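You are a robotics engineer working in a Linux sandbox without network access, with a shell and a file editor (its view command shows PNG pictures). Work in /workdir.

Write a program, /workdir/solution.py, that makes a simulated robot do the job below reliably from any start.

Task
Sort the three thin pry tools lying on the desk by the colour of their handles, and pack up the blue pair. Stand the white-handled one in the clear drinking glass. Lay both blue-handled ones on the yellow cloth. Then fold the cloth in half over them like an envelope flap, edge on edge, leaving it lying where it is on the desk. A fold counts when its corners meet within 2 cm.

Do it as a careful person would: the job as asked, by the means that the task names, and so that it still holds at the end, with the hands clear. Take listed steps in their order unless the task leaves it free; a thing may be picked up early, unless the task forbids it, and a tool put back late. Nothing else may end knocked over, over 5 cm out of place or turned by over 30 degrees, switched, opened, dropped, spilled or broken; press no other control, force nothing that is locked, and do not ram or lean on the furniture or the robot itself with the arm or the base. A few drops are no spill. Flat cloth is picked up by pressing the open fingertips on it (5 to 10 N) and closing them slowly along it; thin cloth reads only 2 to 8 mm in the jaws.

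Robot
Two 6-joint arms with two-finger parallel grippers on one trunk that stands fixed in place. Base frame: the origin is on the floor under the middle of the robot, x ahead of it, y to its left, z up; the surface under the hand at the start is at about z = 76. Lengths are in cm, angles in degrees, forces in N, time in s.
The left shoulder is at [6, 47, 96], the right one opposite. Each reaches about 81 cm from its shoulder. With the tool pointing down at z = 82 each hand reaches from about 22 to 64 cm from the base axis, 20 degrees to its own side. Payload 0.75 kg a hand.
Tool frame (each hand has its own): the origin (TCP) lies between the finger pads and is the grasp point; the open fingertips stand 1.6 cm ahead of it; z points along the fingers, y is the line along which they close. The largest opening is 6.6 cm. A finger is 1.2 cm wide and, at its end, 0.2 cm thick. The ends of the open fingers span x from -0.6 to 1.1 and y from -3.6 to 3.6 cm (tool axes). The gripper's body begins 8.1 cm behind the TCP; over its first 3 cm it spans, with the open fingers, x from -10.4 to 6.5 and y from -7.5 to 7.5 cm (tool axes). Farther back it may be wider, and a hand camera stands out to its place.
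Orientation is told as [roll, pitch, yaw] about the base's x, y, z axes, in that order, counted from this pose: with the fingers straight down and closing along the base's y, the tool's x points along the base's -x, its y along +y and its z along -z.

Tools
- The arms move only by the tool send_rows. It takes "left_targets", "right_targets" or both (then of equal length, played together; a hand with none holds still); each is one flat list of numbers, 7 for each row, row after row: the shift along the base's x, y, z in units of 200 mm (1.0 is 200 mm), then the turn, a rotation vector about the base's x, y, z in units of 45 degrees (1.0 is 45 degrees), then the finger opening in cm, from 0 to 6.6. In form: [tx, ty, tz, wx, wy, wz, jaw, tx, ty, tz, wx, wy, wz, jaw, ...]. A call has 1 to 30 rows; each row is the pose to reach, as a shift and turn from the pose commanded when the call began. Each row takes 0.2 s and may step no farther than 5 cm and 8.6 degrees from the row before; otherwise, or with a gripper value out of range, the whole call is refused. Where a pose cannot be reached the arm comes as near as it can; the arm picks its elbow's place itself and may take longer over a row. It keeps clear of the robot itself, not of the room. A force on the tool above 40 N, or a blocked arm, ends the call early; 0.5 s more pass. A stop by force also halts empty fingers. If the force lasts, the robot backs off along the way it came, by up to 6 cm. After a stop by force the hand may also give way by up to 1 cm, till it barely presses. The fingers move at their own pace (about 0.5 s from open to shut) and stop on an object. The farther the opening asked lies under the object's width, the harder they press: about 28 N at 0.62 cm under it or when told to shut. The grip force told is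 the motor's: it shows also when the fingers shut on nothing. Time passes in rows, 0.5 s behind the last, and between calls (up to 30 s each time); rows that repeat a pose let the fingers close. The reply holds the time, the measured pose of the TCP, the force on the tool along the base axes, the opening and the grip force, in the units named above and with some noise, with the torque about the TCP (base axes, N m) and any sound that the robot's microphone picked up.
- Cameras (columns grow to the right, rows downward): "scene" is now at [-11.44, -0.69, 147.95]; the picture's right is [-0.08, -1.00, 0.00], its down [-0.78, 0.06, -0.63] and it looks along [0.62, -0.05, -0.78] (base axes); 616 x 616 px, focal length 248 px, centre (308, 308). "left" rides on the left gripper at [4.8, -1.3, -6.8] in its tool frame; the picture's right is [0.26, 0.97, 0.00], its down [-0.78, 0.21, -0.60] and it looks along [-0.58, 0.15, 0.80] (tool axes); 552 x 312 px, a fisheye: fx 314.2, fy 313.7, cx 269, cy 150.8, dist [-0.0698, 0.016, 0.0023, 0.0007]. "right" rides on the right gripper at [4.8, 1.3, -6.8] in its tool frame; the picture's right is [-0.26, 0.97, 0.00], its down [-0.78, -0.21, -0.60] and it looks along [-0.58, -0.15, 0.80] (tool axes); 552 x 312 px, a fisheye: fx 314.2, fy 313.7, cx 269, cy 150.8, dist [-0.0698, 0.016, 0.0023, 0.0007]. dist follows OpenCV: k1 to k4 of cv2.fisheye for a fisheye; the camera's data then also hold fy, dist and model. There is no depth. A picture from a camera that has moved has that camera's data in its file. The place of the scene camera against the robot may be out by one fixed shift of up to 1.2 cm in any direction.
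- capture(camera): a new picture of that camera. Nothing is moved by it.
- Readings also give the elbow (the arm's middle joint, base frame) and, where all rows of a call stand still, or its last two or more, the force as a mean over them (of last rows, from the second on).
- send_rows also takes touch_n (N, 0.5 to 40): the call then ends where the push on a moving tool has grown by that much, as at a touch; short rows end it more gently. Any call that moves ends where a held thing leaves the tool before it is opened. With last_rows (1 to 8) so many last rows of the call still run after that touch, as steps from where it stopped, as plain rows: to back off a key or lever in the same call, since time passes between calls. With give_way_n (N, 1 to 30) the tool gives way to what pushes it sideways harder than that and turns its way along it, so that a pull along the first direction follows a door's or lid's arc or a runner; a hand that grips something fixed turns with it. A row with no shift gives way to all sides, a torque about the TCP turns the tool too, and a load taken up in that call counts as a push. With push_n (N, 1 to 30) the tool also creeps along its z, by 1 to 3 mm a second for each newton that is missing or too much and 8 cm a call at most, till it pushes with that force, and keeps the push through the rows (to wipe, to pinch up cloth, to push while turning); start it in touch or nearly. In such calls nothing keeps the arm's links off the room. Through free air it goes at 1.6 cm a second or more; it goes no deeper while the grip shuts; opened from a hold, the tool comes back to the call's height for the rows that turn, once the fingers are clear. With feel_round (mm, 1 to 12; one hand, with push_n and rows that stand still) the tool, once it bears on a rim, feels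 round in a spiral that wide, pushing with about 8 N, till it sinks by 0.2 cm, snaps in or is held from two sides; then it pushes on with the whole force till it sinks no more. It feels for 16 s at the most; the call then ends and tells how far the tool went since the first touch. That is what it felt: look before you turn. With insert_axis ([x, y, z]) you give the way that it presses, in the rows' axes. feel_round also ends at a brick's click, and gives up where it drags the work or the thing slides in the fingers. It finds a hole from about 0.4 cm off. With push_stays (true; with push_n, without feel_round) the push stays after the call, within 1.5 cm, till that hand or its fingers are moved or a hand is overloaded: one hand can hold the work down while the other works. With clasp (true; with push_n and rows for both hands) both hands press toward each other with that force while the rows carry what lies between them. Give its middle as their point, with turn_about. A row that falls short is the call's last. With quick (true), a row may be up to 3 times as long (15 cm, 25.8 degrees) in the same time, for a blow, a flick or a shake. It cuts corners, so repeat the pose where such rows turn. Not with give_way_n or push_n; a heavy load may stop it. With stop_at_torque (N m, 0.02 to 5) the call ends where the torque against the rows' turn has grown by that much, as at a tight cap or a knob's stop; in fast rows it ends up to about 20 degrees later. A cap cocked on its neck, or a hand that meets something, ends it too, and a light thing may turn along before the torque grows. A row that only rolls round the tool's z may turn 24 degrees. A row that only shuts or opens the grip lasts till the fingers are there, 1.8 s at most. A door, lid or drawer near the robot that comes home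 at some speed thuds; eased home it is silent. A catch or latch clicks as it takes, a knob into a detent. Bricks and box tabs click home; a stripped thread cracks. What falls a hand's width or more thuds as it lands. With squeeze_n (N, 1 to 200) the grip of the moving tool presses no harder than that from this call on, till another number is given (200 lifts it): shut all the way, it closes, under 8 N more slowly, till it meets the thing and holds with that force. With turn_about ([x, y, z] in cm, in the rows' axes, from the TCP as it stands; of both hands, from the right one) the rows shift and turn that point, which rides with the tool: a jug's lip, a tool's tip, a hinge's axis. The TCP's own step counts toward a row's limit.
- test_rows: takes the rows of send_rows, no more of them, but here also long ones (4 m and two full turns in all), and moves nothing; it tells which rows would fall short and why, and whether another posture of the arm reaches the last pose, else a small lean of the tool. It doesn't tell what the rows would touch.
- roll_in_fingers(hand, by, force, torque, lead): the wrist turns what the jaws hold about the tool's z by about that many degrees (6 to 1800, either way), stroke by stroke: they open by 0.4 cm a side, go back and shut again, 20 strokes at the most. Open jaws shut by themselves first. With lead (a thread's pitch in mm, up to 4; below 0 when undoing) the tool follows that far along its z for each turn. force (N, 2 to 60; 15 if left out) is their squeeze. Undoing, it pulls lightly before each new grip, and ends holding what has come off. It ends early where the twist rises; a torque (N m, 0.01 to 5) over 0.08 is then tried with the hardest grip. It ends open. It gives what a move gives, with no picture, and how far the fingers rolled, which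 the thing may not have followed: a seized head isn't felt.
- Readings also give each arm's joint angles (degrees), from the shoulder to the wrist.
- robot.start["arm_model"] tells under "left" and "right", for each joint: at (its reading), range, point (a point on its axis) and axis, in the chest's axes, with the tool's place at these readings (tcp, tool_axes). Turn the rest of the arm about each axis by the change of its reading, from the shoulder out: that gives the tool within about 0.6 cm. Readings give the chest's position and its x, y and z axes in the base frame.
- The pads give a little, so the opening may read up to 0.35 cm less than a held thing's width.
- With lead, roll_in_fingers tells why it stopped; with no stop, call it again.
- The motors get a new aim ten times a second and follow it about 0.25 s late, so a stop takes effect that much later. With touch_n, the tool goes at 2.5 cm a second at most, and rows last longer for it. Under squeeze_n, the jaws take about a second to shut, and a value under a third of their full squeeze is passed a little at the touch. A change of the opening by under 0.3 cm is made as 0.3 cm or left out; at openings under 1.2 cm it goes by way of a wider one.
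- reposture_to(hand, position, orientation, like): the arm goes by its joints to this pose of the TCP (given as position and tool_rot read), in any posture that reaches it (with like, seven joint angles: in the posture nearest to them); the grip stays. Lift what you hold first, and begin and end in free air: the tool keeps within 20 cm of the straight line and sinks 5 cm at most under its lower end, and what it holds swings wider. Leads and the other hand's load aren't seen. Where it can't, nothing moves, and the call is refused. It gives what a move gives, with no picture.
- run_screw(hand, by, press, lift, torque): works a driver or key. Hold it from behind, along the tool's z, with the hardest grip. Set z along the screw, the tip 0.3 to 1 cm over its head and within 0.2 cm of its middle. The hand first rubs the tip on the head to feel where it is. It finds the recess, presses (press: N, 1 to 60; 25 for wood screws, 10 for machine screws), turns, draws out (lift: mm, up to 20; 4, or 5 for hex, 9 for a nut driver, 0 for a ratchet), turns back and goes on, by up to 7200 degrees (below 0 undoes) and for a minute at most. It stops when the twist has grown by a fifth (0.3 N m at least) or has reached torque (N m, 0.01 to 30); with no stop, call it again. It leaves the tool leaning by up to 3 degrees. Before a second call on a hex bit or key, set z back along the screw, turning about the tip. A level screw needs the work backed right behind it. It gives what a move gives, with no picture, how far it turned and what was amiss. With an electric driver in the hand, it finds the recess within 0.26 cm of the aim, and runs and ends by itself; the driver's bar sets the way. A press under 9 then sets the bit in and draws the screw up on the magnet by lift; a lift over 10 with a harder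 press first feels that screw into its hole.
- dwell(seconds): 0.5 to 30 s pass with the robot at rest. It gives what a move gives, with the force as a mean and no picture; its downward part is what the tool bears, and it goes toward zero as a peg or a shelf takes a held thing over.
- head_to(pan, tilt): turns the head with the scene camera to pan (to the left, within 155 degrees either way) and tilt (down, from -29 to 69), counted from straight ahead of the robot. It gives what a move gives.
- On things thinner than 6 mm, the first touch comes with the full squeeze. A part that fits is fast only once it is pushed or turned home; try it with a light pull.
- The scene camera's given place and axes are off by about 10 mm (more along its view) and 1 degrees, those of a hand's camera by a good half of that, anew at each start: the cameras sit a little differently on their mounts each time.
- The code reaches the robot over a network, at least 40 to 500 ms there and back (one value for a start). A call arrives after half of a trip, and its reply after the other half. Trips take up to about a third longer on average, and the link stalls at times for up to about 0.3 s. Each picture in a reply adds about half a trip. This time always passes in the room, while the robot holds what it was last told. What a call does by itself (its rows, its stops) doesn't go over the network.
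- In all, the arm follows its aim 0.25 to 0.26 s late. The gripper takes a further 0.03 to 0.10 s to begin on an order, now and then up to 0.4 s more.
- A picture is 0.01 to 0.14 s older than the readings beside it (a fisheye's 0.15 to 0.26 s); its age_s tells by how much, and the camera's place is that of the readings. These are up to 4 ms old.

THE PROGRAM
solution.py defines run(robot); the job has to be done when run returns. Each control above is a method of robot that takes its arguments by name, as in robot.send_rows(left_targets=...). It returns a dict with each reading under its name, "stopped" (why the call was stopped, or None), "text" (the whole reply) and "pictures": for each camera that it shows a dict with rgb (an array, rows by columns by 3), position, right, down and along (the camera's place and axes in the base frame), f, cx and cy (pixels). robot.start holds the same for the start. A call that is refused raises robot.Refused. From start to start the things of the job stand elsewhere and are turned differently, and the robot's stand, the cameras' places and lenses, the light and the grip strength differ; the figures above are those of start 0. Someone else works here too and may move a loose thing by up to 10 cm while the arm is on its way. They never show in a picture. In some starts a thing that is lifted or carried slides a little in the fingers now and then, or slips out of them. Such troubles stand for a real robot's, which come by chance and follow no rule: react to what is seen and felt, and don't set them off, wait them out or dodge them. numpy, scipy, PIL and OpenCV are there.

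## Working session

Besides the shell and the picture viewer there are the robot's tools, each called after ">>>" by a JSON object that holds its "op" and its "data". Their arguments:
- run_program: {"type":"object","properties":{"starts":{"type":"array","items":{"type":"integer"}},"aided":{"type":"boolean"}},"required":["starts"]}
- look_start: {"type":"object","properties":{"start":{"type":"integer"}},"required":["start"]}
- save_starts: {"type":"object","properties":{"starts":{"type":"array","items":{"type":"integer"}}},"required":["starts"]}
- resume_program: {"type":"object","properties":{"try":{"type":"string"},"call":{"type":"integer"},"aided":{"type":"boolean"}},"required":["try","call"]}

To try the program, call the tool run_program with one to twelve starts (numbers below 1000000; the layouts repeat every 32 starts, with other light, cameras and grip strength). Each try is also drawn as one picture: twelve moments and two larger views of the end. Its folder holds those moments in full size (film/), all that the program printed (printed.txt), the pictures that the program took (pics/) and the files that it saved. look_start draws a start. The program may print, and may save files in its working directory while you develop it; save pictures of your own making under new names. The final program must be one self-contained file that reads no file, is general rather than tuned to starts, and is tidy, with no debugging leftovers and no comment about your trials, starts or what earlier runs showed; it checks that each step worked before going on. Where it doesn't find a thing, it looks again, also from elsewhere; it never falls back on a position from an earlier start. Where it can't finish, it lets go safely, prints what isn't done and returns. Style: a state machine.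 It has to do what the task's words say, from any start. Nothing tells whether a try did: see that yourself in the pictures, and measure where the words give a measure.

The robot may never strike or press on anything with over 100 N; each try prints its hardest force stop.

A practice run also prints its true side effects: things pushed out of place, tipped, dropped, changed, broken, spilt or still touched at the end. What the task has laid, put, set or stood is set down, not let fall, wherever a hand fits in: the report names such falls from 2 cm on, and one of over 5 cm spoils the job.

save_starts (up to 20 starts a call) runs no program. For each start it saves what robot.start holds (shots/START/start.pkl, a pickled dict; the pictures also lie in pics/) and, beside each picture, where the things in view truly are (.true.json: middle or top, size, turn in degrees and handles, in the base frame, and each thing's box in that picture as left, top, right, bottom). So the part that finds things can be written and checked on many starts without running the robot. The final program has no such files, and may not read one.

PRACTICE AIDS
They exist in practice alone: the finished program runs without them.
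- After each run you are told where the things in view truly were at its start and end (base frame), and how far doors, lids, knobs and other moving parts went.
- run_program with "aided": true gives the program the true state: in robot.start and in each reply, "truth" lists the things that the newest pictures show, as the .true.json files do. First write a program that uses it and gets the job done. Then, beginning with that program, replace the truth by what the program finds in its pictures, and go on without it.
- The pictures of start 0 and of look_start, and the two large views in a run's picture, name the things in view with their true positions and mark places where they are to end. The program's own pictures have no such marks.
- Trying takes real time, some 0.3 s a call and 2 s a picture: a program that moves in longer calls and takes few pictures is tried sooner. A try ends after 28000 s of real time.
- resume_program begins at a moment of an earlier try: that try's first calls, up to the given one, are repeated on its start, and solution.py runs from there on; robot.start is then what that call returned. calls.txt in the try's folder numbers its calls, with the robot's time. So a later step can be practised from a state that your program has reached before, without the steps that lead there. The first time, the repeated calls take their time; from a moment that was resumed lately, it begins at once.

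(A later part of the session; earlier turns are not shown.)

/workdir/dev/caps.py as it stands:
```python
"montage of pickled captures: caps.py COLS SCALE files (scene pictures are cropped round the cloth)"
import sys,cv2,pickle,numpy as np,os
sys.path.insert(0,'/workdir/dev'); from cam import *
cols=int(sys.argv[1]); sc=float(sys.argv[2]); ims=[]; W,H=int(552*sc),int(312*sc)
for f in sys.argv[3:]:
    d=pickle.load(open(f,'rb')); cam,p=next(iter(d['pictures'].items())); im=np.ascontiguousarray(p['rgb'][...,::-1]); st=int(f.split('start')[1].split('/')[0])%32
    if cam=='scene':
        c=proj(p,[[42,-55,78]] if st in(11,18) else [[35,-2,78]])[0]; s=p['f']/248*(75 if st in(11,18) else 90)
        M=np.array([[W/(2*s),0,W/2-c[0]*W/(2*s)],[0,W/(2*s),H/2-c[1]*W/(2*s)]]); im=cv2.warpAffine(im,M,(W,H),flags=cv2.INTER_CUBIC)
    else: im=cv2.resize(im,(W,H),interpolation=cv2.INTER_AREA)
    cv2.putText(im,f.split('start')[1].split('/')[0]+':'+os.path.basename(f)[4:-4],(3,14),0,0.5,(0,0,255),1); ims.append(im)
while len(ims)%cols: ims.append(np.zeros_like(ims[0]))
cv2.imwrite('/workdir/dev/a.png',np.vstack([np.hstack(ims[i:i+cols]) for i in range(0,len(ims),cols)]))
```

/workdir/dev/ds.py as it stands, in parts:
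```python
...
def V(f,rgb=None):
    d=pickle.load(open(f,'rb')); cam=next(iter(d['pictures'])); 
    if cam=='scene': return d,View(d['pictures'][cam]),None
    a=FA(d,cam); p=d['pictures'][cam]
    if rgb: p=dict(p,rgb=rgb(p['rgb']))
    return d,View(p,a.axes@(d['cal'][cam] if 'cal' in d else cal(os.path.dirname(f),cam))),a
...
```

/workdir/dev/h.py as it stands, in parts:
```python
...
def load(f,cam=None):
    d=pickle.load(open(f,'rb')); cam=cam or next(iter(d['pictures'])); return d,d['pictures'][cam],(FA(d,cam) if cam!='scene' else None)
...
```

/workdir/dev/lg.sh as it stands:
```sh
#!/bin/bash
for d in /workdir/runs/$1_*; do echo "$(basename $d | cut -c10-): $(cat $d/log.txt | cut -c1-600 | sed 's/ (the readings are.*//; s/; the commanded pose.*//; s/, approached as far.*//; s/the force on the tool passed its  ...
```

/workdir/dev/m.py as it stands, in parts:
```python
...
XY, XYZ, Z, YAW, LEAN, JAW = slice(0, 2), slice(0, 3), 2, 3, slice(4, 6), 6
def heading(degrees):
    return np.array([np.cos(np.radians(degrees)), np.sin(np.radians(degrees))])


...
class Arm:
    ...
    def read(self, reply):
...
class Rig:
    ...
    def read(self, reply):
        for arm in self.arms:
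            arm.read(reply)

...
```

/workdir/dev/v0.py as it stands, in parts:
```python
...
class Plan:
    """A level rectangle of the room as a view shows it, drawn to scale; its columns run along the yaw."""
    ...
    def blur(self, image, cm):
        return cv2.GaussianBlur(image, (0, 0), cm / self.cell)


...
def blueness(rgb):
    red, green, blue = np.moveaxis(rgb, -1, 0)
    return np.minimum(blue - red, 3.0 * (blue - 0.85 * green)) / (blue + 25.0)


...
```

>>> {"op": "run_program", "data": {"starts": [8,9,16,117,17,22,23,24], "aided": true}}

```text
start 8: the program ran to its end; ended at 300 s after 283 calls; force stops 0; side effects: none; picture: runs/035_start8/film.png
truly, at the start (base frame, cm): pry tool middle [30.3, 24.0, 76.4], turned -90.0 degrees; beaker top [45.3, 22.7, 77.2], turned -12.0 degrees; pry tool middle [30.3, 19.0, 76.4], turned -90.0 degrees; microfibre cloth middle [40.3, -7.3, 76.3], its own corners [[23.8, 9.7, 76.3], [23.5, -22.7, 76.4], [55.8, -23.5, 76.5], [56.0, 8.8, 76.7]], 100% lying open; pry tool middle [30.3, 14.0, 76.4], turned -90.0 degrees; right desk area top [40.2, -7.2, 76.0], turned -90.0 degrees; rinsing glass middle [45.3, 22.7, 80.6], turned -12.0 degrees; coin button middle [67.9, 27.0, 87.5], slid to -0.0 (shut 0.0, open 0.3); joystick middle [66.9, 14.8, 89.3], turned to -0.0 degrees (shut 0.0, open -12.0); nippers handle middle [60.3, 46.7, 76.7], turned to -0.0 degrees (shut 0.0, open 14.0); task lamp switch middle [54.6, -26.2, 78.8], slid to 0.0 (shut 0.0, open 0.7); blue nippers middle [63.2, 45.8, 76.7], turned -129.0 degrees; circuit board middle [65.9, 39.8, 76.9], turned -38.0 degrees; screen link lead middle [78.6, 31.4, 98.8]; start button middle [64.6, 7.4, 81.1], slid to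 -0.0 (shut 0.0, open 0.3)
truly, at the end (base frame, cm): pry tool middle [45.7, 23.7, 82.6], turned 93.0 degrees; beaker top [45.3, 22.7, 77.2], turned -12.0 degrees; microfibre cloth middle [32.1, -6.7, 76.7], its own corners [[24.9, 10.1, 76.3], [23.6, -22.1, 76.5], [23.6, -21.7, 77.3], [25.3, 10.2, 77.1]], 51% lying open; right desk area top [40.2, -7.2, 76.0], turned -90.0 degrees; rinsing glass middle [45.3, 22.7, 80.6], turned -12.0 degrees; joystick middle [66.9, 14.8, 89.3], turned to -0.0 degrees (shut 0.0, open -12.0); nippers handle middle [60.3, 46.7, 76.7], turned to -0.0 degrees (shut 0.0, open 14.0); monitor power button middle [73.3, -39.6, 100.6], slid to -0.0 (shut 0.0, open 0.2); blue nippers middle [63.2, 45.8, 76.7], turned -129.0 degrees; wall lamp button middle [63.0, -61.1, 98.2], slid to -0.0 (shut 0.0, open 0.3); circuit board middle [65.9, 39.8, 76.9], turned -38.0 degrees
truly, parts that move: coin button slides from 0 (shut) to 3 (open) mm: -0 at the start, -0 to -0 on the way, -0 at the end; joystick turns from 0 (shut) to -12 (open) degrees: -0 at the start, -0 to -0 on the way, -0 at the end; nippers handle turns from 0 (shut) to 14 (open) degrees: -0 at the start, -0 to -0 on the way, -0 at the end; task lamp switch slides from 0 (shut) to 7 (open) mm: 0 at the start, 0 to 0 on the way, 0 at the end; start button slides from 0 (shut) to 3 (open) mm: -0 at the start, -0 to -0 on the way, -0 at the end; monitor power button slides from 0 (shut) to 2 (open) mm: -0 at the start, -0 to -0 on the way, -0 at the end; wall lamp button slides from 0 (shut) to 3 (open) mm: -0 at the start, -0 to -0 on the way, -0 at the end; select button slides from 0 (shut) to 3 (open) mm: -0 at the start, -0 to -0 on the way, -0 at the end

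start 9: the program ran to its end; ended at 478 s after 306 calls; force stops 0; side effects: none; picture: runs/035_start9/film.png
truly, at the start (base frame, cm): pry tool middle [30.3, 24.0, 76.4], turned -90.0 degrees; beaker top [48.1, 24.9, 77.2], turned -79.0 degrees; pry tool middle [30.3, 19.0, 76.4], turned -90.0 degrees; microfibre cloth middle [40.3, -7.3, 76.3], its own corners [[23.8, 9.7, 76.3], [23.5, -22.7, 76.4], [55.8, -23.5, 76.5], [56.0, 8.7, 76.7]], 100% lying open; pry tool middle [30.3, 14.0, 76.4], turned -90.0 degrees; right desk area top [40.2, -7.2, 76.0], turned -90.0 degrees; rinsing glass middle [48.1, 24.9, 80.6], turned -79.0 degrees; coin button middle [67.9, 27.0, 87.5], slid to -0.0 (shut 0.0, open 0.3); joystick middle [66.9, 14.8, 89.3], turned to -0.0 degrees (shut 0.0, open -12.0); start button middle [64.6, 7.4, 81.1], slid to -0.0 (shut 0.0, open 0.3); circuit board middle [65.9, 39.8, 76.9], turned -38.0 degrees; task lamp switch middle [54.6, -26.2, 78.8], slid to 0.0 (shut 0.0, open 0.7); nippers handle middle [60.3, 46.7, 76.7], turned to -0.0 degrees (shut 0.0, open 14.0); blue nippers middle [63.2, 45.8, 76.7], turned -129.0 degrees; arcade control panel middle [72.1, 8.9, 85.3], turned to -0.0 degrees (shut 0.0, open 75.0); screen link lead middle [78.6, 31.4, 98.8]
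truly, at the end (base frame, cm): pry tool middle [48.0, 26.2, 82.6], turned 136.0 degrees; beaker top [48.1, 24.9, 77.2], turned -79.0 degrees; microfibre cloth middle [32.2, -6.5, 76.7], its own corners [[24.8, 10.3, 76.3], [24.2, -22.1, 76.4], [24.0, -22.0, 77.2], [24.5, 10.0, 77.0]], 52% lying open; right desk area top [40.2, -7.2, 76.0], turned -90.0 degrees; rinsing glass middle [48.1, 24.9, 80.6], turned -79.0 degrees; task lamp switch middle [54.6, -26.2, 78.8], slid to 0.0 (shut 0.0, open 0.7); joystick middle [66.9, 14.8, 89.3], turned to -0.0 degrees (shut 0.0, open -12.0); nippers handle middle [60.3, 46.7, 76.7], turned to -0.0 degrees (shut 0.0, open 14.0); blue nippers middle [63.2, 45.8, 76.7], turned -129.0 degrees; circuit board middle [65.9, 39.8, 76.9], turned -38.0 degrees
truly, parts that move: coin button slides from 0 (shut) to 3 (open) mm: -0 at the start, -0 to -0 on the way, -0 at the end; joystick turns from 0 (shut) to -12 (open) degrees: -0 at the start, -0 to -0 on the way, -0 at the end; start button slides from 0 (shut) to 3 (open) mm: -0 at the start, -0 to -0 on the way, -0 at the end; task lamp switch slides from 0 (shut) to 7 (open) mm: 0 at the start, 0 to 0 on the way, 0 at the end; nippers handle turns from 0 (shut) to 14 (open) degrees: -0 at the start, -0 to -0 on the way, -0 at the end; arcade control panel turns from 0 (shut) to 75 (open) degrees: -0 at the start, -0 to -0 on the way, -0 at the end; wall lamp button slides from 0 (shut) to 3 (open) mm: -0 at the start, -0 to -0 on the way, -0 at the end; select button slides from 0 (shut) to 3 (open) mm: -0 at the start, -0 to -0 on the way, -0 at the end

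start 16: the program ran to its end; ended at 445 s after 344 calls; force stops 0; side effects: none; picture: runs/035_start16/film.png
truly, at the start (base frame, cm): pry tool middle [30.3, 24.0, 76.4], turned -90.0 degrees; pry tool middle [30.3, 19.0, 76.4], turned -90.0 degrees; microfibre cloth middle [40.3, -7.3, 76.3], its own corners [[23.8, 9.7, 76.3], [23.5, -22.7, 76.4], [55.8, -23.5, 76.5], [56.0, 8.8, 76.7]], 100% lying open; pry tool middle [30.3, 14.0, 76.4], turned -90.0 degrees; right desk area top [40.2, -7.2, 76.0], turned -90.0 degrees; rinsing glass middle [45.5, 28.1, 80.6], turned 105.0 degrees; joystick middle [66.9, 14.8, 89.3], turned to -0.0 degrees (shut 0.0, open -12.0); coin button middle [67.9, 27.0, 87.5], slid to -0.0 (shut 0.0, open 0.3); start button middle [64.6, 7.4, 81.1], slid to -0.0 (shut 0.0, open 0.3); task lamp switch middle [54.6, -26.2, 78.8], slid to 0.0 (shut 0.0, open 0.7); arcade control panel middle [72.1, 8.9, 85.3], turned to -0.0 degrees (shut 0.0, open 75.0); nippers handle middle [60.3, 46.7, 76.7], turned to -0.0 degrees (shut 0.0, open 14.0); circuit board middle [65.9, 39.8, 76.9], turned -38.0 degrees; blue nippers middle [63.2, 45.8, 76.7], turned -129.0 degrees; select button middle [67.5, 2.5, 81.1], slid to -0.0 (shut 0.0, open 0.3); screen link lead middle [78.6, 31.4, 98.8]
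truly, at the end (base frame, cm): pry tool middle [46.0, 29.2, 82.6], turned -59.0 degrees; beaker top [45.5, 28.1, 77.2], turned 105.0 degrees; pry tool middle [33.3, -5.2, 76.8], turned 180.0 degrees; microfibre cloth middle [40.3, -7.3, 76.3], its own corners [[23.8, 9.6, 76.3], [23.5, -22.7, 76.4], [55.8, -23.5, 76.5], [56.0, 8.8, 76.7]], 100% lying open; pry tool middle [34.0, -4.8, 76.8], turned -179.0 degrees; right desk area top [40.2, -7.2, 76.0], turned -90.0 degrees; rinsing glass middle [45.5, 28.1, 80.6], turned 105.0 degrees; task lamp switch middle [54.6, -26.2, 78.8], slid to 0.0 (shut 0.0, open 0.7); coin button middle [67.9, 27.0, 87.5], slid to -0.0 (shut 0.0, open 0.3); joystick middle [66.9, 14.8, 89.3], turned to -0.0 degrees (shut 0.0, open -12.0); nippers handle middle [60.3, 46.7, 76.7], turned to -0.0 degrees (shut 0.0, open 14.0); blue nippers middle [63.2, 45.8, 76.7], turned -129.0 degrees; circuit board middle [65.9, 39.8, 76.9], turned -38.0 degrees
truly, parts that move: joystick turns from 0 (shut) to -12 (open) degrees: -0 at the start, -0 to -0 on the way, -0 at the end; coin button slides from 0 (shut) to 3 (open) mm: -0 at the start, -0 to -0 on the way, -0 at the end; start button slides from 0 (shut) to 3 (open) mm: -0 at the start, -0 to -0 on the way, -0 at the end; task lamp switch slides from 0 (shut) to 7 (open) mm: 0 at the start, 0 to 0 on the way, 0 at the end; arcade control panel turns from 0 (shut) to 75 (open) degrees: -0 at the start, -0 to -0 on the way, -0 at the end; nippers handle turns from 0 (shut) to 14 (open) degrees: -0 at the start, -0 to -0 on the way, -0 at the end; select button slides from 0 (shut) to 3 (open) mm: -0 at the start, -0 to -0 on the way, -0 at the end; monitor power button slides from 0 (shut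) to 2 (open) mm: -0 at the start, -0 to -0 on the way, -0 at the end

start 117: the program ran to its end; ended at 563 s after 406 calls; force stops 0; side effects: none; picture: runs/035_start117/film.png
truly, at the start (base frame, cm): pry tool middle [30.3, 24.0, 76.4], turned -90.0 degrees; pry tool middle [30.3, 19.0, 76.4], turned -90.0 degrees; microfibre cloth middle [40.3, -7.3, 76.3], its own corners [[23.8, 9.7, 76.3], [23.5, -22.7, 76.4], [55.8, -23.5, 76.5], [56.0, 8.7, 76.7]], 100% lying open; pry tool middle [30.3, 14.0, 76.4], turned -90.0 degrees; right desk area top [40.2, -7.2, 76.0], turned -90.0 degrees; rinsing glass middle [49.1, 15.3, 80.6], turned -165.0 degrees; joystick middle [66.9, 14.8, 89.3], turned to -0.0 degrees (shut 0.0, open -12.0); coin button middle [67.9, 27.0, 87.5], slid to -0.0 (shut 0.0, open 0.3); start button middle [64.6, 7.4, 81.1], slid to -0.0 (shut 0.0, open 0.3); arcade control panel middle [72.1, 8.9, 85.3], turned to -0.0 degrees (shut 0.0, open 75.0); select button middle [67.5, 2.4, 81.1], slid to -0.0 (shut 0.0, open 0.3); task lamp switch middle [54.6, -26.2, 78.8], slid to 0.0 (shut 0.0, open 0.7); b button middle [72.7, 3.9, 85.8], slid to -0.0 (shut 0.0, open 0.3); screen link lead middle [78.6, 31.4, 98.8]
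truly, at the end (base frame, cm): pry tool middle [49.6, 16.6, 82.7], turned 121.0 degrees; beaker top [49.1, 15.3, 77.2], turned -165.0 degrees; microfibre cloth middle [31.6, -6.6, 76.7], its own corners [[24.0, 9.6, 76.3], [24.5, -22.7, 76.4], [23.6, -22.1, 77.3], [23.2, 9.8, 77.1]], 53% lying open; right desk area top [40.2, -7.2, 76.0], turned -90.0 degrees; rinsing glass middle [49.1, 15.3, 80.6], turned -165.0 degrees; joystick middle [66.9, 14.8, 89.3], turned to -0.0 degrees (shut 0.0, open -12.0); monitor power button middle [73.3, -39.6, 100.6], slid to -0.0 (shut 0.0, open 0.2); blue nippers middle [63.2, 45.8, 76.7], turned -129.0 degrees; circuit board middle [65.9, 39.8, 76.9], turned -38.0 degrees
truly, parts that move: joystick turns from 0 (shut) to -12 (open) degrees: -0 at the start, -0 to -0 on the way, -0 at the end; coin button slides from 0 (shut) to 3 (open) mm: -0 at the start, -0 to -0 on the way, -0 at the end; start button slides from 0 (shut) to 3 (open) mm: -0 at the start, -0 to -0 on the way, -0 at the end; arcade control panel turns from 0 (shut) to 75 (open) degrees: -0 at the start, -0 to -0 on the way, -0 at the end; select button slides from 0 (shut) to 3 (open) mm: -0 at the start, -0 to -0 on the way, -0 at the end; task lamp switch slides from 0 (shut) to 7 (open) mm: 0 at the start, 0 to 0 on the way, 0 at the end; b button slides from 0 (shut) to 3 (open) mm: -0 at the start, -0 to -0 on the way, -0 at the end; nippers handle turns from 0 (shut) to 14 (open) degrees: -0 at the start, -0 to -0 on the way, -0 at the end

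start 17: the program ran to its end; ended at 332 s after 306 calls; force stops 0; side effects: none; picture: runs/035_start17/film.png
truly, at the start (base frame, cm): pry tool middle [30.3, 24.0, 76.4], turned -90.0 degrees; beaker top [46.7, 28.1, 77.2], turned 169.0 degrees; pry tool middle [30.3, 19.0, 76.4], turned -90.0 degrees; microfibre cloth middle [40.3, -7.3, 76.3], its own corners [[23.8, 9.7, 76.3], [23.5, -22.7, 76.4], [55.8, -23.5, 76.5], [56.0, 8.8, 76.7]], 100% lying open; pry tool middle [30.3, 14.0, 76.4], turned -90.0 degrees; right desk area top [40.2, -7.2, 76.0], turned -90.0 degrees; rinsing glass middle [46.7, 28.1, 80.6], turned 169.0 degrees; task lamp switch middle [54.6, -26.2, 78.8], slid to 0.0 (shut 0.0, open 0.7); coin button middle [67.9, 27.0, 87.5], slid to -0.0 (shut 0.0, open 0.3); joystick middle [66.9, 14.8, 89.3], turned to -0.0 degrees (shut 0.0, open -12.0); select button middle [67.5, 2.5, 81.1], slid to -0.0 (shut 0.0, open 0.3); nippers handle middle [60.3, 46.7, 76.7], turned to -0.0 degrees (shut 0.0, open 14.0); blue nippers middle [63.2, 45.8, 76.7], turned -129.0 degrees; b button middle [72.7, 3.9, 85.8], slid to -0.0 (shut 0.0, open 0.3); circuit board middle [65.9, 39.8, 76.9], turned -38.0 degrees; arcade control panel middle [72.1, 8.9, 85.3], turned to -0.0 degrees (shut 0.0, open 75.0)
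truly, at the end (base frame, cm): pry tool middle [46.6, 29.3, 82.6], turned 160.0 degrees; microfibre cloth middle [31.8, -6.5, 76.7], its own corners [[24.7, 9.8, 76.3], [24.5, -22.5, 76.4], [23.1, -21.5, 76.8], [23.9, 10.3, 76.5]], 53% lying open; right desk area top [40.2, -7.2, 76.0], turned -90.0 degrees; rinsing glass middle [46.7, 28.1, 80.6], turned 169.0 degrees; joystick middle [66.9, 14.8, 89.3], turned to -0.0 degrees (shut 0.0, open -12.0); monitor power button middle [73.3, -39.6, 100.6], slid to -0.0 (shut 0.0, open 0.2); wall lamp button middle [63.0, -61.1, 98.2], slid to -0.0 (shut 0.0, open 0.3); blue nippers middle [63.2, 45.8, 76.7], turned -129.0 degrees; circuit board middle [65.9, 39.8, 76.9], turned -38.0 degrees
truly, parts that move: task lamp switch slides from 0 (shut) to 7 (open) mm: 0 at the start, 0 to 0 on the way, 0 at the end; coin button slides from 0 (shut) to 3 (open) mm: -0 at the start, -0 to -0 on the way, -0 at the end; joystick turns from 0 (shut) to -12 (open) degrees: -0 at the start, -0 to -0 on the way, -0 at the end; select button slides from 0 (shut) to 3 (open) mm: -0 at the start, -0 to -0 on the way, -0 at the end; nippers handle turns from 0 (shut) to 14 (open) degrees: -0 at the start, -0 to -0 on the way, -0 at the end; b button slides from 0 (shut) to 3 (open) mm: -0 at the start, -0 to -0 on the way, -0 at the end; arcade control panel turns from 0 (shut) to 75 (open) degrees: -0 at the start, -0 to -0 on the way, -0 at the end; monitor power button slides from 0 (shut) to 2 (open) mm: -0 at the start, -0 to -0 on the way, -0 at the end

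start 22: the program ran to its end; ended at 307 s after 297 calls; force stops 0; side effects: none; picture: runs/035_start22/film.png
truly, at the start (base frame, cm): pry tool middle [30.3, 24.0, 76.4], turned -90.0 degrees; beaker top [44.7, 23.5, 77.2], turned 86.0 degrees; pry tool middle [30.3, 19.0, 76.4], turned -90.0 degrees; microfibre cloth middle [40.3, -7.3, 76.3], its own corners [[23.8, 9.7, 76.3], [23.5, -22.7, 76.4], [55.8, -23.5, 76.5], [56.0, 8.7, 76.7]], 100% lying open; pry tool middle [30.3, 14.0, 76.4], turned -90.0 degrees; right desk area top [40.2, -7.2, 76.0], turned -90.0 degrees; rinsing glass middle [44.7, 23.5, 80.6], turned 86.0 degrees; task lamp switch middle [54.6, -26.2, 78.8], slid to 0.0 (shut 0.0, open 0.7); joystick middle [66.9, 14.8, 89.3], turned to -0.0 degrees (shut 0.0, open -12.0); coin button middle [67.9, 27.0, 87.5], slid to -0.0 (shut 0.0, open 0.3); select button middle [67.5, 2.4, 81.1], slid to -0.0 (shut 0.0, open 0.3); arcade control panel middle [72.1, 8.9, 85.3], turned to -0.0 degrees (shut 0.0, open 75.0); nippers handle middle [60.3, 46.7, 76.7], turned to -0.0 degrees (shut 0.0, open 14.0); circuit board middle [65.9, 39.8, 76.9], turned -38.0 degrees; blue nippers middle [63.2, 45.8, 76.7], turned -129.0 degrees; b button middle [72.7, 3.9, 85.8], slid to -0.0 (shut 0.0, open 0.3)
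truly, at the end (base frame, cm): pry tool middle [45.6, 24.4, 82.6], turned -161.0 degrees; beaker top [44.7, 23.5, 77.2], turned 86.0 degrees; microfibre cloth middle [32.6, -6.9, 76.7], its own corners [[24.7, 9.7, 76.3], [24.6, -22.7, 76.5], [24.3, -22.2, 77.2], [25.5, 9.7, 77.1]], 52% lying open; right desk area top [40.2, -7.2, 76.0], turned -90.0 degrees; rinsing glass middle [44.7, 23.5, 80.6], turned 86.0 degrees; task lamp switch middle [54.6, -26.2, 78.8], slid to 0.0 (shut 0.0, open 0.7); joystick middle [66.9, 14.8, 89.3], turned to -0.0 degrees (shut 0.0, open -12.0); nippers handle middle [60.3, 46.7, 76.7], turned to -0.0 degrees (shut 0.0, open 14.0); blue nippers middle [63.2, 45.8, 76.7], turned -129.0 degrees; circuit board middle [65.9, 39.8, 76.9], turned -38.0 degrees
truly, parts that move: task lamp switch slides from 0 (shut) to 7 (open) mm: 0 at the start, 0 to 0 on the way, 0 at the end; joystick turns from 0 (shut) to -12 (open) degrees: -0 at the start, -0 to -0 on the way, -0 at the end; coin button slides from 0 (shut) to 3 (open) mm: -0 at the start, -0 to -0 on the way, -0 at the end; select button slides from 0 (shut) to 3 (open) mm: -0 at the start, -0 to -0 on the way, -0 at the end; arcade control panel turns from 0 (shut) to 75 (open) degrees: -0 at the start, -0 to -0 on the way, -0 at the end; nippers handle turns from 0 (shut) to 14 (open) degrees: -0 at the start, -0 to -0 on the way, -0 at the end; b button slides from 0 (shut) to 3 (open) mm: -0 at the start, -0 to -0 on the way, -0 at the end; monitor power button slides from 0 (shut) to 2 (open) mm: -0 at the start, -0 to -0 on the way, -0 at the end

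start 23: the program ran to its end; ended at 333 s after 281 calls; force stops 0; side effects: none; picture: runs/035_start23/film.png
truly, at the start (base frame, cm): pry tool middle [30.3, 24.0, 76.4], turned -90.0 degrees; beaker top [47.7, 22.4, 77.2], turned -5.0 degrees; pry tool middle [30.3, 19.0, 76.4], turned -90.0 degrees; microfibre cloth middle [40.3, -7.3, 76.3], its own corners [[23.8, 9.7, 76.3], [23.5, -22.7, 76.4], [55.8, -23.5, 76.5], [56.0, 8.7, 76.7]], 100% lying open; pry tool middle [30.3, 14.0, 76.4], turned -90.0 degrees; right desk area top [40.2, -7.2, 76.0], turned -90.0 degrees; rinsing glass middle [47.7, 22.4, 80.6], turned -5.0 degrees; joystick middle [66.9, 14.8, 89.3], turned to -0.0 degrees (shut 0.0, open -12.0); coin button middle [67.9, 27.0, 87.5], slid to -0.0 (shut 0.0, open 0.3); start button middle [64.6, 7.4, 81.1], slid to -0.0 (shut 0.0, open 0.3); select button middle [67.5, 2.4, 81.1], slid to -0.0 (shut 0.0, open 0.3); b button middle [72.7, 3.9, 85.8], slid to -0.0 (shut 0.0, open 0.3); arcade control panel middle [72.1, 8.9, 85.3], turned to -0.0 degrees (shut 0.0, open 75.0); a button middle [74.9, 0.8, 86.0], slid to -0.0 (shut 0.0, open 0.3); screen link lead middle [78.6, 31.4, 98.8]
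truly, at the end (base frame, cm): pry tool middle [48.1, 23.5, 82.6], turned 179.0 degrees; beaker top [47.7, 22.4, 77.2], turned -5.0 degrees; microfibre cloth middle [32.7, -6.8, 76.7], its own corners [[24.7, 9.7, 76.3], [25.0, -22.6, 76.4], [24.7, -22.3, 77.6], [24.9, 9.5, 77.1]], 52% lying open; right desk area top [40.2, -7.2, 76.0], turned -90.0 degrees; rinsing glass middle [47.7, 22.4, 80.6], turned -5.0 degrees; joystick middle [66.9, 14.8, 89.3], turned to -0.0 degrees (shut 0.0, open -12.0); blue nippers middle [63.2, 45.8, 76.7], turned -129.0 degrees; circuit board middle [65.9, 39.8, 76.9], turned -38.0 degrees
truly, parts that move: joystick turns from 0 (shut) to -12 (open) degrees: -0 at the start, -0 to -0 on the way, -0 at the end; coin button slides from 0 (shut) to 3 (open) mm: -0 at the start, -0 to -0 on the way, -0 at the end; start button slides from 0 (shut) to 3 (open) mm: -0 at the start, -0 to -0 on the way, -0 at the end; select button slides from 0 (shut) to 3 (open) mm: -0 at the start, -0 to -0 on the way, -0 at the end; b button slides from 0 (shut) to 3 (open) mm: -0 at the start, -0 to -0 on the way, -0 at the end; arcade control panel turns from 0 (shut) to 75 (open) degrees: -0 at the start, -0 to -0 on the way, -0 at the end; a button slides from 0 (shut) to 3 (open) mm: -0 at the start, -0 to -0 on the way, -0 at the end; nippers handle turns from 0 (shut) to 14 (open) degrees: -0 at the start, -0 to -0 on the way, -0 at the end

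start 24: the program ran to its end; ended at 335 s after 318 calls; force stops 0; side effects: none; picture: runs/035_start24/film.png
truly, at the start (base frame, cm): pry tool middle [30.3, 24.0, 76.4], turned -90.0 degrees; beaker top [45.1, 17.7, 77.2], turned 13.0 degrees; pry tool middle [30.3, 19.0, 76.4], turned -90.0 degrees; microfibre cloth middle [40.3, -7.3, 76.3], its own corners [[23.8, 9.7, 76.3], [23.5, -22.7, 76.4], [55.8, -23.5, 76.5], [56.0, 8.8, 76.7]], 100% lying open; pry tool middle [30.3, 14.0, 76.4], turned -90.0 degrees; right desk area top [40.2, -7.2, 76.0], turned -90.0 degrees; coin button middle [67.9, 27.0, 87.5], slid to -0.0 (shut 0.0, open 0.3); nippers handle middle [60.3, 46.7, 76.7], turned to -0.0 degrees (shut 0.0, open 14.0); rinsing glass middle [45.1, 17.7, 80.6], turned 13.0 degrees; blue nippers middle [63.2, 45.8, 76.7], turned -129.0 degrees; circuit board middle [65.9, 39.8, 76.9], turned -38.0 degrees; screen link lead middle [78.6, 31.4, 98.8]; joystick middle [66.9, 14.8, 89.3], turned to -0.0 degrees (shut 0.0, open -12.0); video plug middle [69.1, 42.5, 76.8], turned -38.0 degrees; board power plug middle [70.2, 41.0, 76.7], turned -38.0 degrees; barrel plug middle [71.9, 36.7, 76.7], turned -139.0 degrees
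truly, at the end (base frame, cm): pry tool middle [45.8, 18.6, 82.6], turned 171.0 degrees; beaker top [45.1, 17.7, 77.2], turned 13.0 degrees; microfibre cloth middle [32.6, -6.9, 76.7], its own corners [[24.9, 9.8, 76.3], [24.4, -22.4, 76.5], [24.5, -22.3, 77.4], [25.2, 9.2, 77.1]], 51% lying open; right desk area top [40.2, -7.2, 76.0], turned -90.0 degrees; rinsing glass middle [45.1, 17.7, 80.6], turned 13.0 degrees; task lamp switch middle [54.6, -26.2, 78.8], slid to 0.0 (shut 0.0, open 0.7); joystick middle [66.9, 14.8, 89.3], turned to -0.0 degrees (shut 0.0, open -12.0); blue nippers middle [63.2, 45.8, 76.7], turned -129.0 degrees; circuit board middle [65.9, 39.8, 76.9], turned -38.0 degrees
truly, parts that move: coin button slides from 0 (shut) to 3 (open) mm: -0 at the start, -0 to -0 on the way, -0 at the end; nippers handle turns from 0 (shut) to 14 (open) degrees: -0 at the start, -0 to -0 on the way, -0 at the end; joystick turns from 0 (shut) to -12 (open) degrees: -0 at the start, -0 to -0 on the way, -0 at the end; wall lamp button slides from 0 (shut) to 3 (open) mm: -0 at the start, -0 to -0 on the way, -0 at the end; select button slides from 0 (shut) to 3 (open) mm: -0 at the start, -0 to -0 on the way, -0 at the end; start button slides from 0 (shut) to 3 (open) mm: -0 at the start, -0 to -0 on the way, -0 at the end; b button slides from 0 (shut) to 3 (open) mm: -0 at the start, -0 to -0 on the way, -0 at the end; a button slides from 0 (shut) to 3 (open) mm: -0 at the start, -0 to -0 on the way, -0 at the end
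```

```bash
cd /workdir; bash dev/lg.sh 034
```

```text
: cat: '/workdir/runs/034_*/log.txt': No such file or directory
```

```bash
cd /workdir && bash dev/lg.sh 035; python3 dev/caps.py 3 0.7 $(ls runs/035_start16/cap_*checkblue* | head -3) $(ls runs/035_start16/cap_* | tail -3)
```

```text
16: 0 lay_blue: stopped in row 1 (left hand): the held thing left the tool pick_blue: the blue tool is not where it was pick_blue: no blue tool is to be seen pick_blue: no blue tool is to be seen pick_blue: no blue tool is to be seen pick_blue: no blue tool is to be seen pick_blue: no blue tool is to be seen Not done: lay both blue tools on the cloth; fold the cloth 
17: 1 z 77.6 76.7 g0.26/-45 g0.3/45 held [1.4 -1.3 3.2] [1.6 1.1 2.] lag -0.1 0.2 LAID [-0.8 0.5 0.2] [-1.4 1. 0.4] 1.0 1.8 drag [-0.3 -0.1] [-0.1 -0.] Done. 
8: 2 z 77.0 77.2 g0.23/-45 g0.49/45 held [1.3 -0.9 2.6] [1.9 -0.4 2.7] lag -0.6 0.4 LAID [0.4 0.1 0.8] [-0. 0.4 0.8] 0.9 0.9 drag [0. 0.] [-0.2 0.2] Done. 
23: 3 z 77.4 77.1 g0.25/-46 g0.23/44 held [1.5 -1.2 3.] [1.3 1.1 2.5] lag 0.1 -0.1 LAID [0.2 -0.2 0.8] [-0.3 0.3 1.2] 0.8 1.3 drag [-0.2 -0.] [0. 0.] Done. 
24: 4 pick_blue: the blue tool is not where it was z 77.0 77.0 g0.5/-45 g0.5/45 held [1. -1.4 2.5] [1.7 1. 2.5] lag 0.2 -0.1 LAID [0.3 -0.6 0.8] [0.1 0.1 0.9] 1.0 0.9 drag [-0.1 -0.1] [-0.2 0.1] Done. 
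9: 5 z 77.4 77.2 g0.26/-47 g0.49/43 held [1. -1.4 3.1] [1.6 0.8 2.8] lag -0.1 -0.0 LAID [-0.3 -0.3 0.7] [-0.2 0.1 0.8] 0.8 0.8 drag [-0.1 -0.] [-0.1 -0.] Done. 
22: 6 z 77.4 77.4 g0.24/-46 g0.57/44 held [1.5 -1.1 2.9] [1.2 1.1 2.9] lag 0.0 0.0 LAID [0.8 0. 0.8] [-0.3 0.5 0.7] 1.1 0.9 drag [-0.1 -0.] [-0.1 -0.] Done. 
117: 7 pick_white: stopped in row 4 (left hand): the held thing left the tool stand_white: stopped in row 5 (left hand): the held thing left the tool pick_white: stopped in row 4 (left hand): the held thing left the tool z 77.6 76.8 g0.59/-25 g0.53/45 held [1.3 -1.7 3.2] [1. 1.3 2.1] lag 0.2 -0.1 LAID [-0.8 0.2 0.8] [-0.9 0.6 0.9] 1.1 1.4 drag [-0.5 -0.1] [-0.1 -0.] Done. 
```

View /workdir/dev/a.png

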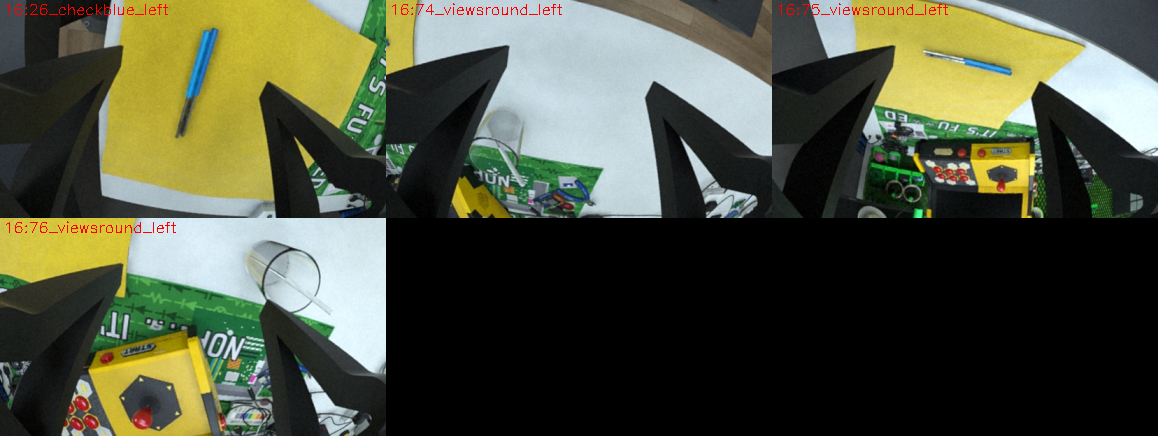

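```bash
cd /workdir && python3 - <<'EOF'
import pickle,glob,numpy as np
for f in sorted(glob.glob('/workdir/runs/035_start117/cap_*'))[6:32]:
    d=pickle.load(open(f,'rb')); g=[(t['centre'],t['yaw']) for t in d['truth'] if t['name']=='pry tool']
    print(f.split('cap_')[1][:-9],d['left_position'],d['left_finger_gap'],d['left_finger_force'],g[:1])
EOF
head -50 runs/035_start117/press.txt | grep -B1 -A0 -E '^left|\]\]' | head -20; cat > dev/c6.py <<'EOF'
exec(open('/workdir/dev/ds.py').read().split("if __name__")[0])
out=[]
for f in sorted(glob.glob('runs/03[3-9]*/cap_*checkblue*')+glob.glob('runs/025*/cap_*checkblue*')):
    d,v,a=V(f); plan=Plan(v,a.at[:2]+5*heading(a.at[YAW]),16,76.75,0.1); blue=plan.blur(blueness(plan.rgb),0.06)*plan.seen
    parts,n=ndimage.label(blue>0.2,np.ones((3,3)))
    for l in range(1,n+1):
        m=parts==l
        if m.sum()<200: continue
        p=plan.xy[m&(blue>0.45*blue[m].max())]; w,e=np.sqrt(12*np.abs(np.linalg.eigvalsh(np.cov(p.T)))); out.append(f'{w:.2f}/{e:.1f}')
print(*out)
EOF
python3 dev/c6.py
```

```text
06_seeglass [44.52, 17.74, 100.26] 6.59 0.0 [([30.3, 24.0, 76.4], -90.0)]
07_viewsround [28.18, 16.06, 97.97] 6.59 0.0 [([30.3, 24.0, 76.4], -90.0)]
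08_findtool [27.06, 23.07, 90.99] 6.59 0.1 [([30.3, 24.0, 76.4], -90.0)]
09_pick [26.97, 24.97, 81.73] 3.97 0.1 [([30.3, 24.0, 76.4], -90.0)]
10_pick [27.17, 24.25, 79.68] 3.97 0.1 [([30.3, 24.0, 76.4], -90.0)]
11_viewsround [26.37, 22.29, 98.32] 6.59 0.0 [([30.2, 24.5, 76.3], -88.0)]
12_findtool [27.05, 23.28, 90.57] 6.59 0.1 [([30.2, 24.5, 76.3], -88.0)]
13_pick [26.65, 25.22, 81.96] 4.01 0.1 [([30.2, 24.5, 76.3], -88.0)]
14_pick [27.1, 24.89, 79.75] 4.01 0.0 [([30.2, 24.5, 76.3], -88.0)]
15_viewsround [28.21, 16.29, 98.32] 6.55 0.1 [([29.4, 24.3, 76.3], -85.0)]
16_findtool [26.78, 22.84, 90.64] 6.55 0.1 [([29.4, 24.3, 76.3], -85.0)]
17_pick [25.75, 24.8, 81.71] 3.95 0.0 [([29.4, 24.3, 76.3], -85.0)]
18_pick [26.46, 24.21, 79.57] 3.95 0.0 [([29.4, 24.3, 76.3], -85.0)]
19_viewsround [25.18, 22.49, 98.28] 6.59 0.1 [([29.1, 25.0, 76.3], -85.0)]
20_findtool [26.51, 23.77, 90.61] 6.59 0.1 [([29.1, 25.0, 76.3], -85.0)]
21_pick [25.58, 25.65, 81.69] 3.97 0.1 [([29.1, 25.0, 76.3], -85.0)]
22_pick [26.3, 25.08, 79.61] 3.97 0.1 [([29.1, 25.0, 76.3], -85.0)]
23_seeglass [47.2, 15.83, 96.9] 0.55 30.1 [([50.0, 13.4, 95.6], -127.0)]
24_seeglass [45.03, 16.49, 98.61] 6.59 0.0 [([49.6, 16.6, 82.7], 121.0)]
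25_viewsround [28.2, 15.94, 97.34] 6.59 0.1 [([49.6, 16.6, 82.7], 121.0)]
26_findtool [27.3, 17.99, 90.5] 6.59 0.0 [([49.6, 16.6, 82.7], 121.0)]
27_pick [28.27, 20.03, 81.9] 3.95 0.0 [([49.6, 16.6, 82.7], 121.0)]
28_pick [28.4, 19.29, 79.61] 3.95 0.2 [([49.6, 16.6, 82.7], 121.0)]
29_layblue [34.01, -2.48, 83.2] 0.55 29.9 [([49.6, 16.6, 82.7], 121.0)]
30_checkblue [31.76, 1.12, 89.25] 6.59 0.1 [([49.6, 16.6, 82.7], 121.0)]
31_viewsround [28.15, 15.89, 97.42] 6.59 0.0 [([49.6, 16.6, 82.7], 121.0)]
left [27.2 24.2 76. ] yaw 1 lean 0
--
 [-0.1   0.11  0.16  0.67 -0.29 -1.6   6.24]
 [-0.11  0.11  0.    0.76 -0.96 -0.94  9.49]]
left [27.  24.6 76. ] yaw 2 lean 0
--
 [-0.08  0.05  0.05  0.3  -1.21  0.82  6.62]
 [-0.08  0.05  0.    0.5  -2.86  3.81 12.41]]
left [26.3 24.2 76. ] yaw 6 lean 0
--
 [-0.11 -0.05  0.    0.45  2.3  -2.29  9.78]
 [-0.1  -0.07  0.    0.7  -0.09 -0.63 19.94]]
left [26.1 24.9 76. ] yaw 6 lean 0
--
 [-0.08  0.05  0.    0.36  0.61  0.26  8.97]
 [-0.07  0.03  0.    0.61  1.95  0.13 17.94]]
left [28.5 19.3 76. ] yaw 1 lean 0
0.53/7.4 0.49/7.4 0.50/7.3 0.58/7.3 0.87/2.3 0.60/7.3 0.55/7.3 0.56/7.2 0.59/7.3 0.56/7.5 0.58/7.6 0.57/7.5 0.59/7.5 0.59/7.3 0.56/7.6 0.55/7.2 0.59/7.4 0.58/7.3 0.49/7.4 0.61/7.5 0.57/7.6 0.54/7.5 0.58/7.4 0.56/7.5 0.49/7.3 0.49/7.3 0.60/7.3 1.23/7.4 0.59/7.3 0.54/7.2 0.59/7.5 0.59/7.5 0.54/7.5 0.53/7.5 0.59/7.4 0.58/7.3 0.59/7.4 0.57/7.4 0.56/7.5 0.58/7.4 0.59/7.5 0.52/7.7 0.60/7.5 0.58/7.5 0.54/7.3 0.62/7.5
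```

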